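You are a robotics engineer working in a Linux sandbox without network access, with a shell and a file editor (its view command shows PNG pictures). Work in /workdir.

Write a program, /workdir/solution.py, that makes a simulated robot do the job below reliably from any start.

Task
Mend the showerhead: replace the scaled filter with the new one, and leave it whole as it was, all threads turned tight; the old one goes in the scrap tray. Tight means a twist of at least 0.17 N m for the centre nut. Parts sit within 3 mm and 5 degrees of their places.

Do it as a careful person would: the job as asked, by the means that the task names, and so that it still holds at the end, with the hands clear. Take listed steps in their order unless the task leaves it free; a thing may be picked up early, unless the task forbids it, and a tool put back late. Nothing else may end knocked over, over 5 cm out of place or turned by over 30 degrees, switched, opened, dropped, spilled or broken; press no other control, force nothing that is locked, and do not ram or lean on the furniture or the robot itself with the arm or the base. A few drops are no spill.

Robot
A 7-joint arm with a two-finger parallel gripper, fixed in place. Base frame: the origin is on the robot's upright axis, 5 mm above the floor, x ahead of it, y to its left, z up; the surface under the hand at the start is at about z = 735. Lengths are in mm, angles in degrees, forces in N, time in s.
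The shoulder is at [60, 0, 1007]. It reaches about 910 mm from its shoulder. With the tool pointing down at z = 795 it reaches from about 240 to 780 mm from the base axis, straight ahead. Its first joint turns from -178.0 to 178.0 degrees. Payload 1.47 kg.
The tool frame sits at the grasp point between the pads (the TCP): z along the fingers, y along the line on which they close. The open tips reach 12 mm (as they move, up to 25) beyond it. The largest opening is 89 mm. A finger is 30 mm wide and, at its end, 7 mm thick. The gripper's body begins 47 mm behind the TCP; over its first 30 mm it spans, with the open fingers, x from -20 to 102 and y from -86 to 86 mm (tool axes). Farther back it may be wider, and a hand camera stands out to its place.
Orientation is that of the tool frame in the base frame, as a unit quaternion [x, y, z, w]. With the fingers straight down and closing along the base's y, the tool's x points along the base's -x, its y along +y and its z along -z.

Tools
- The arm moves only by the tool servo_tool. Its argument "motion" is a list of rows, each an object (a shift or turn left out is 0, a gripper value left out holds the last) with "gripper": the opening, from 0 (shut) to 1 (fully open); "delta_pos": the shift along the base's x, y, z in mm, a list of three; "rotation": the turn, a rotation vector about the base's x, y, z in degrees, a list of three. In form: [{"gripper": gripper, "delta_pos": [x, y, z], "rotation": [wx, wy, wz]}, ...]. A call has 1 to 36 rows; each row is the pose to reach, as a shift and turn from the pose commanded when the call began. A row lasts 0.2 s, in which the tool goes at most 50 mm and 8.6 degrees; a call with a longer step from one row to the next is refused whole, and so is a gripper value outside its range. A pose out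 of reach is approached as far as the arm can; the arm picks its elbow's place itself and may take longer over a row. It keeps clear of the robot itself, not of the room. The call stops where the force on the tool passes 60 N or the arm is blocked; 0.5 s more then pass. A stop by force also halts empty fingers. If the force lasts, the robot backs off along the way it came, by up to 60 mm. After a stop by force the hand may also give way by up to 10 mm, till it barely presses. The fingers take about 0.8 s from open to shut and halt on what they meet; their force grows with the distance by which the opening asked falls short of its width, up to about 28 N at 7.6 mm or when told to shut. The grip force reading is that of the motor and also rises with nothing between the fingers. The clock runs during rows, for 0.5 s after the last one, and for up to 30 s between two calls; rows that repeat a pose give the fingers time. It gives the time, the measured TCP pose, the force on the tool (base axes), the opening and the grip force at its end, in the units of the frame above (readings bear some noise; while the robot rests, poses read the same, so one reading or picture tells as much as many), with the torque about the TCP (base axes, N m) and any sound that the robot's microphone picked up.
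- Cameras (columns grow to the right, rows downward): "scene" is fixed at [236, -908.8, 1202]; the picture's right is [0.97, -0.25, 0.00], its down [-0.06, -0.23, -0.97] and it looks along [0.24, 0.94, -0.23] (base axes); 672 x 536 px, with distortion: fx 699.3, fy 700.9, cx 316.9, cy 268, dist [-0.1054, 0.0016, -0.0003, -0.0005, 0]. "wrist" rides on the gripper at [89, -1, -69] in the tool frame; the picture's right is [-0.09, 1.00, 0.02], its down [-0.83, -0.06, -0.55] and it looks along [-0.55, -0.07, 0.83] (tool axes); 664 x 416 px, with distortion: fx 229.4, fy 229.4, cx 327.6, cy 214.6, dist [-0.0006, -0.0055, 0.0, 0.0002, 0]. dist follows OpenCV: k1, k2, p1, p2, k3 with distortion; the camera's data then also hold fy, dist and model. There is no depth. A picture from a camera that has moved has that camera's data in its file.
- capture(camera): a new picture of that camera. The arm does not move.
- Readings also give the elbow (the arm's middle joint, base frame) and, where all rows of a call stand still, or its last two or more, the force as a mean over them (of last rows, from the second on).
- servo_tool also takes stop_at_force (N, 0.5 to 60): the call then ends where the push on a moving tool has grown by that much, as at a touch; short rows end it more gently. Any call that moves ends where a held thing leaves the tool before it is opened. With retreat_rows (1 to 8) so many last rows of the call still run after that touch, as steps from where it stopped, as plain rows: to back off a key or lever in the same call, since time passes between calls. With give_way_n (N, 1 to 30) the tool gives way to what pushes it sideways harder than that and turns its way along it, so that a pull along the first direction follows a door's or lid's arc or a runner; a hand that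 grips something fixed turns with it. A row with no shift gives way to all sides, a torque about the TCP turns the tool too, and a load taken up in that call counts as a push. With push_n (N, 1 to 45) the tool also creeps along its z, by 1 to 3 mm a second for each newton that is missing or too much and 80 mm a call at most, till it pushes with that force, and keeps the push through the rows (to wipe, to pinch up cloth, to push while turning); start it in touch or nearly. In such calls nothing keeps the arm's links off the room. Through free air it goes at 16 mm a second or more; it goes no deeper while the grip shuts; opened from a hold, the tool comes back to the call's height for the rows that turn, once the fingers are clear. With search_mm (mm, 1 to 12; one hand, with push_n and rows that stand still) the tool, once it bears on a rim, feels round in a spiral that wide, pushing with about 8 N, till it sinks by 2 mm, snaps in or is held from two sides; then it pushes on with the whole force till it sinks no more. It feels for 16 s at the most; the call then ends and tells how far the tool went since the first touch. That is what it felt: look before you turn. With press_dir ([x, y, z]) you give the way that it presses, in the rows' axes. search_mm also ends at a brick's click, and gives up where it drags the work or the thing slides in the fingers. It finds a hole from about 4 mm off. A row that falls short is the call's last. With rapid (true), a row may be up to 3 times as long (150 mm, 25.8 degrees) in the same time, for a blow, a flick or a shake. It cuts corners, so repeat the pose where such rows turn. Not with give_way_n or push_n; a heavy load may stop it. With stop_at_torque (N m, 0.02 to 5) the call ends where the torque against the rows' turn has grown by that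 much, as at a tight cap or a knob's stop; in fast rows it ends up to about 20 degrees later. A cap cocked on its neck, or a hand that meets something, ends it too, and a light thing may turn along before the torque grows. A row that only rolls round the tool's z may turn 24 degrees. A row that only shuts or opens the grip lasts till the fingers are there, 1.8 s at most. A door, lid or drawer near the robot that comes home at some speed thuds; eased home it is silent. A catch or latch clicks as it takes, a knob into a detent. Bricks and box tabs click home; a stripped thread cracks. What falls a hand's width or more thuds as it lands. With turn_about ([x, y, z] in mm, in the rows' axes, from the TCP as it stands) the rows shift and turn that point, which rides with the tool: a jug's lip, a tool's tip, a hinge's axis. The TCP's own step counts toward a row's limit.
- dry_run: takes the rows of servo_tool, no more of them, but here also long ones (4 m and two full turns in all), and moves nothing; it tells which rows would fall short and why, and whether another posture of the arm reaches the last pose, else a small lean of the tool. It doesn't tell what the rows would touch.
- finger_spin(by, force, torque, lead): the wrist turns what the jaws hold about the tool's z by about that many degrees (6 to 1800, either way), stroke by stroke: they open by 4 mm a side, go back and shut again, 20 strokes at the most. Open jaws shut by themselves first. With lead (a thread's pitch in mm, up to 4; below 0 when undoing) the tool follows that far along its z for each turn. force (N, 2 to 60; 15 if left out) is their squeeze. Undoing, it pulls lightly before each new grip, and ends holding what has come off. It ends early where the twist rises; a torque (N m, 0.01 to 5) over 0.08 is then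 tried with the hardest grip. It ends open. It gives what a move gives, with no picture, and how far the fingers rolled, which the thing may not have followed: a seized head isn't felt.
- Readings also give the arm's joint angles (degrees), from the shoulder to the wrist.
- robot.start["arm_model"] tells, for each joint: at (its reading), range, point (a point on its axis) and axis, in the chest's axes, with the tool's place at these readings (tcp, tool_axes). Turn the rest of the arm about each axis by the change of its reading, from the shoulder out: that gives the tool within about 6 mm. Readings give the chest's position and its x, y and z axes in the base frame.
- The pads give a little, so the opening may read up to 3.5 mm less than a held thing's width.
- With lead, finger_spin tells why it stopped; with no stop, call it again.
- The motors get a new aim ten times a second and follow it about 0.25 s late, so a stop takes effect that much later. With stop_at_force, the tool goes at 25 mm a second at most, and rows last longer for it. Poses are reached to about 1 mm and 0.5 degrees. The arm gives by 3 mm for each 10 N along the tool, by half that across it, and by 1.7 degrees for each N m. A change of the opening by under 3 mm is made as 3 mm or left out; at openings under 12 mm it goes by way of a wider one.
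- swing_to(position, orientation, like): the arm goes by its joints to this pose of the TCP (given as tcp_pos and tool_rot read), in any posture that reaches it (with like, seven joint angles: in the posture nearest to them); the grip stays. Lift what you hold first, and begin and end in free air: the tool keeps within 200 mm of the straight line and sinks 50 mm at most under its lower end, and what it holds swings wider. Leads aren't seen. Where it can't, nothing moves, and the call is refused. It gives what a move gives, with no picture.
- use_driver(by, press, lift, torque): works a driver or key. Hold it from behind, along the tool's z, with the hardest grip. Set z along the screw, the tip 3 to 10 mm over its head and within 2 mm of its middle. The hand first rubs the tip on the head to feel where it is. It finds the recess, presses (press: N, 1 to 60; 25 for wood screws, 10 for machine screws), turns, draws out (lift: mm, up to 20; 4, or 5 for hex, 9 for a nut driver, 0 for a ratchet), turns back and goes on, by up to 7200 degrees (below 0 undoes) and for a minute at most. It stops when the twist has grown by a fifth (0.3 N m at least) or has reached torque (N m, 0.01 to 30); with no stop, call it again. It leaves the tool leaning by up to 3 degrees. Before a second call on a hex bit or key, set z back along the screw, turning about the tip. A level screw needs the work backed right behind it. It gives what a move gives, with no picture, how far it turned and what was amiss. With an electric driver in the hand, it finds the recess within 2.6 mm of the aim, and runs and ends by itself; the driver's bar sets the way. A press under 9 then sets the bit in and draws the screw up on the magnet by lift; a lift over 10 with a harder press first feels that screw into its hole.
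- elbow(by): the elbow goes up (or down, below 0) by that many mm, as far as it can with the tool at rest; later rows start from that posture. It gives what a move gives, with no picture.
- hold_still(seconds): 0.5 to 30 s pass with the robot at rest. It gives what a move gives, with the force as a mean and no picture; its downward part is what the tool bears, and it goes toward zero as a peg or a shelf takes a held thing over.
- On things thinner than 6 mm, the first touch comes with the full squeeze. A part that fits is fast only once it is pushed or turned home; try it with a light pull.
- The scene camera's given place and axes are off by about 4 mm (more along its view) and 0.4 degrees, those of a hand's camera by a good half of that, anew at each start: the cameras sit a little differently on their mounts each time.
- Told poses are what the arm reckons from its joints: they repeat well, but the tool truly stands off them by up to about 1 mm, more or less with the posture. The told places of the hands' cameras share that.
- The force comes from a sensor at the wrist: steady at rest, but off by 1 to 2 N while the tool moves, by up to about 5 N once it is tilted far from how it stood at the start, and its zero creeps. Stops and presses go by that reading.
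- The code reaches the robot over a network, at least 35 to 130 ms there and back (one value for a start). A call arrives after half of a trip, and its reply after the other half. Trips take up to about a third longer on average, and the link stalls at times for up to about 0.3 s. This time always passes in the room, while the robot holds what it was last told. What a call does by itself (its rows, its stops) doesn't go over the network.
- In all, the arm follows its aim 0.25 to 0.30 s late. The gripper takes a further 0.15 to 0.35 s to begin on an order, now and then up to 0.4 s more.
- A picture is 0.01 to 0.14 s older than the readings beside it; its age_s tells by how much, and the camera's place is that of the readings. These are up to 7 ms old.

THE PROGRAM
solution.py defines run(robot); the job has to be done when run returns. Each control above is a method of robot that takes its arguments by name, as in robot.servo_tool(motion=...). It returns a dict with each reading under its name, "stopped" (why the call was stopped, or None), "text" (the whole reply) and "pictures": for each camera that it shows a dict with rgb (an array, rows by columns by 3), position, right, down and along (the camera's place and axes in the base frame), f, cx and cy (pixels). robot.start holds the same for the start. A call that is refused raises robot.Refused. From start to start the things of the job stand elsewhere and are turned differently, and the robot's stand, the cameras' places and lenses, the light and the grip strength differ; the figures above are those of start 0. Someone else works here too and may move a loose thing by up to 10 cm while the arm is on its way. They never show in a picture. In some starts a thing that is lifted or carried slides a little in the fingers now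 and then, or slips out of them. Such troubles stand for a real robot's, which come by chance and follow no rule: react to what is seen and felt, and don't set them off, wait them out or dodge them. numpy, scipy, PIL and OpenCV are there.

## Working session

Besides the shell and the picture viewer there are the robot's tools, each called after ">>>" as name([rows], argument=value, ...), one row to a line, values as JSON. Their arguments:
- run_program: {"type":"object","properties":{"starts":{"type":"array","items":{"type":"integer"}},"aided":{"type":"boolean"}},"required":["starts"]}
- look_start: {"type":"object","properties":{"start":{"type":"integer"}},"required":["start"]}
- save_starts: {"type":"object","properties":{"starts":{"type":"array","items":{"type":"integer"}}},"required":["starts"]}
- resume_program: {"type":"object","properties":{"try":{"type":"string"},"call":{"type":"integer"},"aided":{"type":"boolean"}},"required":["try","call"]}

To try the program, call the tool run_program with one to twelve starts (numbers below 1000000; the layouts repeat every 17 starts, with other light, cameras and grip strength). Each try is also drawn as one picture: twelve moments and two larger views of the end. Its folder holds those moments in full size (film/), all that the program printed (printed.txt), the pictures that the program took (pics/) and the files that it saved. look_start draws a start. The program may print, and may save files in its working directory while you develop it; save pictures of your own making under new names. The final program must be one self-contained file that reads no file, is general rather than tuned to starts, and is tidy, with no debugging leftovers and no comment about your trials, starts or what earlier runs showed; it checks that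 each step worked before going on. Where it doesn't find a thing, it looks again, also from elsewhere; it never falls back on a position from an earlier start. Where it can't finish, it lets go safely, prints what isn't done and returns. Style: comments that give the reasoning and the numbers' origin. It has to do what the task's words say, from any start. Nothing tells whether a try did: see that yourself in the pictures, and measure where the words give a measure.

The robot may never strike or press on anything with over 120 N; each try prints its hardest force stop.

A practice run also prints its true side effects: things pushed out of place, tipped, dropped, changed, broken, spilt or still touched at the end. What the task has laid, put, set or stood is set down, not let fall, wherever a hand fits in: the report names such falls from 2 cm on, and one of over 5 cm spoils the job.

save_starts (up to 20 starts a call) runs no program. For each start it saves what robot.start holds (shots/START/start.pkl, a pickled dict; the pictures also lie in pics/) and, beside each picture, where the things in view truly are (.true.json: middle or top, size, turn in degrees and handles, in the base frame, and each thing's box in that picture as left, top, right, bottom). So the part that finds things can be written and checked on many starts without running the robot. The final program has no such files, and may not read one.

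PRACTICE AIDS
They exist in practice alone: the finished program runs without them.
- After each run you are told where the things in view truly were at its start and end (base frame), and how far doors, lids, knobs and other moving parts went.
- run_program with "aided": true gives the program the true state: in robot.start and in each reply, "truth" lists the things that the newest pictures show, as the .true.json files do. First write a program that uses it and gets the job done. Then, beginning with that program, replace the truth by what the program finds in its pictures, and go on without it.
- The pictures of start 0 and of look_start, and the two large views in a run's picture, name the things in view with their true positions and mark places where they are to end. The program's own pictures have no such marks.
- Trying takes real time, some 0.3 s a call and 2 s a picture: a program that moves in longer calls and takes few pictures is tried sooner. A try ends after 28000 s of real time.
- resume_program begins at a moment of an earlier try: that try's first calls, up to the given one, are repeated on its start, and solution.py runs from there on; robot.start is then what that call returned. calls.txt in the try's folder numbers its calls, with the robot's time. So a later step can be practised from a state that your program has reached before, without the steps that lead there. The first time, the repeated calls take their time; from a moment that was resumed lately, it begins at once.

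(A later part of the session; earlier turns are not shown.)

>>> run_program(starts=[112,113,114,115,116,117,118,119,120,121,122,123], aided=false)

```text
start 112: the program ran to its end; ended at 897 s after 579 calls; force stops 0; side effects: none; picture: runs/028_start112/film.png
truly, at the start (base frame, mm): filter middle [695.0, 262.0, 749.0], turned 77.0 degrees; spray face middle [579.0, 270.0, 799.0], turned -92.0 degrees; centre nut middle [579.0, 270.0, 820.0], turned -92.0 degrees; scrap top [683.0, 21.0, 739.0], turned -105.0 degrees
truly, at the end (base frame, mm): spray face middle [580.0, 271.0, 799.0], turned -93.0 degrees; centre nut middle [579.0, 270.0, 820.0], turned 136.0 degrees; scaled filter middle [685.0, 24.0, 753.0], turned -92.0 degrees; scrap top [683.0, 21.0, 739.0], turned -105.0 degrees; leaflet middle [908.0, 258.0, 868.0], turned -91.0 degrees; scrap tray middle [683.0, 21.0, 747.0], turned -105.0 degrees
Mishap: the spreader disc slipped out of the fingers.
The centre nut is down on the face and tight at 0.33 N m.
The showerhead is mended.

start 113: the program ran to its end; ended at 755 s after 482 calls; force stops 0; side effects: none; picture: runs/028_start113/film.png
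truly, at the start (base frame, mm): filter middle [674.0, 330.0, 758.0], turned -172.0 degrees; spray face middle [632.0, 222.0, 807.0], turned -101.0 degrees; centre nut middle [632.0, 222.0, 829.0], turned 115.0 degrees; scrap top [709.0, -65.0, 749.0], turned -118.0 degrees; shower gel bottle middle [482.0, 111.0, 837.0], turned -59.0 degrees
truly, at the end (base frame, mm): spray face middle [632.0, 222.0, 807.0], turned -102.0 degrees; centre nut middle [632.0, 222.0, 828.0], turned 65.0 degrees; scaled filter middle [708.0, -68.0, 762.0], turned -101.0 degrees; scrap top [709.0, -65.0, 749.0], turned -118.0 degrees; shower gel bottle middle [482.0, 111.0, 837.0], turned -59.0 degrees; leaflet middle [908.0, 297.0, 879.0], turned -115.0 degrees; scrap tray middle [709.0, -65.0, 757.0], turned -118.0 degrees
The centre nut is down on the face and tight at 0.39 N m.
The showerhead is mended.

start 114: the program ran to its end; ended at 762 s after 499 calls; force stops 0; side effects: none; picture: runs/028_start114/film.png
truly, at the start (base frame, mm): filter middle [638.0, -349.0, 757.0], turned -148.0 degrees; spray face middle [389.0, -452.0, 806.0], turned -120.0 degrees; centre nut middle [389.0, -452.0, 827.0], turned -120.0 degrees; scrap top [528.0, -495.0, 748.0], turned -77.0 degrees; tumbler middle [281.0, -311.0, 790.0], turned -144.0 degrees
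truly, at the end (base frame, mm): spray face middle [389.0, -452.0, 806.0], turned -121.0 degrees; centre nut middle [389.0, -452.0, 827.0], turned 14.0 degrees; scaled filter middle [526.0, -495.0, 761.0], turned -120.0 degrees; scrap top [528.0, -495.0, 748.0], turned -77.0 degrees; tumbler middle [281.0, -311.0, 790.0], turned -144.0 degrees; scrap tray middle [528.0, -495.0, 756.0], turned -77.0 degrees; leaflet middle [675.0, -623.0, 875.0], turned -123.0 degrees
The centre nut is down on the face and tight at 0.42 N m.
The showerhead is mended.

start 115: the program ran to its end; ended at 817 s after 527 calls; force stops 0; side effects: none; picture: runs/028_start115/film.png
truly, at the start (base frame, mm): filter middle [587.0, 349.0, 750.0], turned -47.0 degrees; spray face middle [535.0, 221.0, 797.0], turned -75.0 degrees; centre nut middle [535.0, 221.0, 817.0], turned 32.0 degrees; scrap top [743.0, -14.0, 740.0], turned -76.0 degrees; toilet roll middle [473.0, -78.0, 786.0], turned 110.0 degrees; scrap tray middle [743.0, -14.0, 748.0], turned -76.0 degrees
truly, at the end (base frame, mm): spray face middle [535.0, 222.0, 797.0], turned -76.0 degrees; centre nut middle [535.0, 221.0, 817.0], turned 166.0 degrees; scaled filter middle [742.0, -10.0, 753.0], turned -75.0 degrees; scrap top [743.0, -14.0, 740.0], turned -76.0 degrees; toilet roll middle [473.0, -78.0, 786.0], turned 110.0 degrees; scrap tray middle [743.0, -14.0, 748.0], turned -76.0 degrees; leaflet middle [920.0, 235.0, 871.0], turned -83.0 degrees
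The centre nut is down on the face and tight at 0.36 N m.
The showerhead is mended.

start 116: the program ran to its end; ended at 841 s after 529 calls; force stops 0; side effects: none; picture: runs/028_start116/film.png
truly, at the start (base frame, mm): filter middle [459.0, 130.0, 748.0], turned -126.0 degrees; spray face middle [607.0, 269.0, 798.0], turned -99.0 degrees; centre nut middle [607.0, 269.0, 820.0], turned 10.0 degrees; scrap top [745.0, 273.0, 738.0], turned 160.0 degrees; toilet roll middle [710.0, 41.0, 783.0], turned -88.0 degrees
truly, at the end (base frame, mm): spray face middle [608.0, 270.0, 798.0], turned -99.0 degrees; centre nut middle [607.0, 269.0, 820.0], turned 95.0 degrees; scaled filter middle [742.0, 271.0, 752.0], turned -99.0 degrees; scrap top [745.0, 273.0, 738.0], turned 160.0 degrees; scrap tray middle [745.0, 273.0, 747.0], turned 160.0 degrees; toilet roll middle [710.0, 41.0, 783.0], turned -88.0 degrees; leaflet middle [988.0, 202.0, 864.0], turned -94.0 degrees
The centre nut is down on the face and tight at 0.36 N m.
The showerhead is mended.

start 117: the program ran to its end; ended at 915 s after 558 calls; force stops 0; side effects: spare glass was pushed out of place; picture: runs/028_start117/film.png
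truly, at the start (base frame, mm): filter middle [558.0, 357.0, 754.0], turned 154.0 degrees; spray face middle [533.0, 244.0, 803.0], turned -91.0 degrees; centre nut middle [533.0, 244.0, 825.0], turned 120.0 degrees; scrap top [664.0, -25.0, 745.0], turned -87.0 degrees
truly, at the end (base frame, mm): spray face middle [534.0, 245.0, 803.0], turned -91.0 degrees; centre nut middle [533.0, 244.0, 824.0], turned 1.0 degrees; scaled filter middle [664.0, -22.0, 758.0], turned -91.0 degrees; scrap top [664.0, -25.0, 745.0], turned -87.0 degrees; leaflet middle [774.0, 356.0, 884.0], turned -93.0 degrees; tumbler middle [429.0, 541.0, 787.0], turned -19.0 degrees; scrap tray middle [664.0, -25.0, 753.0], turned -87.0 degrees; spray bottle middle [560.0, 644.0, 876.0], turned 160.0 degrees
The centre nut is down on the face and tight at 0.40 N m.
The showerhead is mended.

start 118: the program ran to its end; ended at 1324 s after 881 calls; force stops 0; side effects: none; picture: runs/028_start118/film.png
truly, at the start (base frame, mm): filter middle [596.0, 446.0, 758.0], turned 101.0 degrees; spray face middle [507.0, 442.0, 805.0], turned -79.0 degrees; centre nut middle [507.0, 442.0, 825.0], turned -79.0 degrees; scrap top [667.0, 220.0, 749.0], turned -88.0 degrees; perforated bin middle [340.0, 342.0, 925.0], turned 41.0 degrees
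truly, at the end (base frame, mm): spray face middle [507.0, 442.0, 805.0], turned -79.0 degrees; centre nut middle [507.0, 442.0, 825.0], turned 2.0 degrees; scaled filter middle [668.0, 220.0, 762.0], turned -78.0 degrees; scrap top [668.0, 220.0, 749.0], turned -88.0 degrees; perforated bin middle [340.0, 342.0, 925.0], turned 41.0 degrees; junior shampoo bottle middle [480.0, 683.0, 847.0], turned 104.0 degrees; leaflet middle [754.0, 561.0, 886.0], turned -91.0 degrees; scrap tray middle [668.0, 220.0, 757.0], turned -88.0 degrees
The centre nut is down on the face and tight at 0.46 N m.
The showerhead is mended.

start 119: the program ran to its end; ended at 834 s after 527 calls; force stops 0; side effects: none; picture: runs/028_start119/film.png
truly, at the start (base frame, mm): filter middle [464.0, 285.0, 749.0], turned -76.0 degrees; spray face middle [568.0, 317.0, 800.0], turned -80.0 degrees; centre nut middle [568.0, 317.0, 822.0], turned 40.0 degrees; scrap top [733.0, 103.0, 739.0], turned -93.0 degrees
truly, at the end (base frame, mm): spray face middle [568.0, 317.0, 800.0], turned -80.0 degrees; centre nut middle [568.0, 317.0, 821.0], turned 28.0 degrees; scaled filter middle [734.0, 109.0, 753.0], turned -79.0 degrees; scrap top [734.0, 103.0, 739.0], turned -93.0 degrees; leaflet middle [803.0, 439.0, 876.0], turned -83.0 degrees; scrap tray middle [734.0, 103.0, 747.0], turned -93.0 degrees
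The centre nut is down on the face and tight at 0.35 N m.
The showerhead is mended.

start 120: the program ran to its end; ended at 847 s after 540 calls; force stops 0; side effects: none; picture: runs/028_start120/film.png
truly, at the start (base frame, mm): filter middle [507.0, 559.0, 764.0], turned 5.0 degrees; spray face middle [539.0, 398.0, 815.0], turned -89.0 degrees; centre nut middle [539.0, 398.0, 837.0], turned 92.0 degrees; scrap top [662.0, 137.0, 754.0], turned -78.0 degrees; cream cleaner middle [434.0, 17.0, 857.0], turned 16.0 degrees
truly, at the end (base frame, mm): spray face middle [539.0, 398.0, 815.0], turned -86.0 degrees; centre nut middle [539.0, 398.0, 837.0], turned 141.0 degrees; scaled filter middle [664.0, 136.0, 768.0], turned -89.0 degrees; scrap top [662.0, 137.0, 754.0], turned -78.0 degrees; scrap tray middle [662.0, 137.0, 762.0], turned -78.0 degrees; leaflet middle [879.0, 314.0, 886.0], turned -81.0 degrees; cream cleaner middle [434.0, 17.0, 857.0], turned 16.0 degrees
The centre nut is down on the face and tight at 0.34 N m.
The showerhead is mended.

start 121: the program ran to its end; ended at 779 s after 486 calls; force stops 0; side effects: none; picture: runs/028_start121/film.png
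truly, at the start (base frame, mm): filter middle [478.0, 154.0, 759.0], turned 61.0 degrees; spray face middle [599.0, 147.0, 808.0], turned -98.0 degrees; centre nut middle [599.0, 147.0, 829.0], turned -166.0 degrees; scrap top [711.0, -109.0, 749.0], turned -109.0 degrees; tumbler middle [495.0, -128.0, 791.0], turned 41.0 degrees; scrap tray middle [711.0, -109.0, 757.0], turned -109.0 degrees
truly, at the end (base frame, mm): spray face middle [599.0, 146.0, 808.0], turned -98.0 degrees; centre nut middle [599.0, 147.0, 829.0], turned 92.0 degrees; scaled filter middle [711.0, -114.0, 763.0], turned -98.0 degrees; scrap top [711.0, -109.0, 749.0], turned -109.0 degrees; leaflet middle [930.0, 169.0, 887.0], turned -91.0 degrees; tumbler middle [495.0, -128.0, 791.0], turned 41.0 degrees; scrap tray middle [711.0, -109.0, 757.0], turned -109.0 degrees; toilet roll middle [646.0, 468.0, 794.0], turned 19.0 degrees
The centre nut is down on the face and tight at 0.38 N m.
The showerhead is mended.

start 122: the program ran to its end; ended at 741 s after 476 calls; force stops 0; side effects: none; picture: runs/028_start122/film.png
truly, at the start (base frame, mm): filter middle [489.0, 339.0, 750.0], turned -103.0 degrees; spray face middle [579.0, 278.0, 798.0], turned -97.0 degrees; centre nut middle [579.0, 278.0, 819.0], turned 171.0 degrees; scrap top [684.0, 15.0, 741.0], turned -102.0 degrees; shower gel bottle middle [444.0, 2.0, 830.0], turned 110.0 degrees; emptied perforated bin middle [497.0, -206.0, 917.0], turned -136.0 degrees; brown bottle middle [358.0, 264.0, 798.0], turned 140.0 degrees; scrap tray middle [684.0, 15.0, 750.0], turned -102.0 degrees
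truly, at the end (base frame, mm): spray face middle [579.0, 278.0, 798.0], turned -97.0 degrees; centre nut middle [579.0, 278.0, 819.0], turned 88.0 degrees; scaled filter middle [684.0, 16.0, 754.0], turned -98.0 degrees; scrap top [685.0, 15.0, 741.0], turned -102.0 degrees; brown bottle middle [358.0, 264.0, 798.0], turned 140.0 degrees; shower gel bottle middle [444.0, 2.0, 830.0], turned 110.0 degrees; leaflet middle [863.0, 114.0, 863.0], turned -100.0 degrees; scrap tray middle [685.0, 15.0, 750.0], turned -102.0 degrees
The centre nut is down on the face and tight at 0.36 N m.
The showerhead is mended.

start 123: the program ran to its end; ended at 793 s after 497 calls; force stops 0; side effects: none; picture: runs/028_start123/film.png
truly, at the start (base frame, mm): filter middle [631.0, 300.0, 755.0], turned 66.0 degrees; spray face middle [526.0, 32.0, 805.0], turned -90.0 degrees; centre nut middle [526.0, 32.0, 828.0], turned -45.0 degrees; scrap top [648.0, -238.0, 745.0], turned -80.0 degrees; tumbler middle [491.0, 216.0, 787.0], turned 124.0 degrees
truly, at the end (base frame, mm): spray face middle [527.0, 32.0, 805.0], turned -93.0 degrees; centre nut middle [526.0, 32.0, 827.0], turned 58.0 degrees; scaled filter middle [651.0, -240.0, 759.0], turned -90.0 degrees; scrap top [648.0, -238.0, 745.0], turned -80.0 degrees; tumbler middle [491.0, 216.0, 787.0], turned 124.0 degrees; leaflet middle [850.0, 34.0, 876.0], turned -91.0 degrees; scrap tray middle [648.0, -238.0, 753.0], turned -80.0 degrees; perforated bin middle [390.0, -345.0, 921.0], turned 141.0 degrees
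Mishap: the centre nut missed the stud.
The centre nut is down on the face and tight at 0.41 N m.
The showerhead is mended.
```

```bash
cd /workdir && ls runs | tail -20 && wc -l src/*.py dev/*.py
```

```text
026_start12
026_start16
026_start3
026_start6
026_start7
027_start10
027_start16
027_start7
028_start112
028_start113
028_start114
028_start115
028_start116
028_start117
028_start118
028_start119
028_start120
028_start121
028_start122
028_start123
   342 src/a_base.py
   365 src/b_room.py
   242 src/c_parts.py
   597 src/d_job.py
    48 dev/base.py
     5 dev/cam.py
    14 dev/data.py
    40 dev/drops.py
    24 dev/e1.py
    27 dev/e10.py
    23 dev/e2.py
     2 dev/e3.py
    26 dev/e4.py
    20 dev/e5.py
    18 dev/e6.py
    13 dev/e7.py
   146 dev/e8.py
    22 dev/e9.py
     5 dev/ed.py
    29 dev/extra_drop.py
    30 dev/extra_lay.py
    23 dev/extra_swivel.py
    12 dev/extra_undo.py
    71 dev/hook.py
     8 dev/maps.py
    10 dev/mont.py
     6 dev/ms.py
    12 dev/roomplot.py
    34 dev/t1.py
    16 dev/t10.py
    10 dev/t11.py
    22 dev/t12.py
    10 dev/t13.py
    28 dev/t14.py
    15 dev/t2.py
    17 dev/t20.py
    15 dev/t21.py
    26 dev/t22.py
    23 dev/t23.py
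    13 dev/t24.py
    25 dev/t3.py
    19 dev/t4.py
    10 dev/t5.py
    18 dev/t6.py
     6 dev/t7.py
    19 dev/t8.py
    19 dev/t9.py
  2525 total
```

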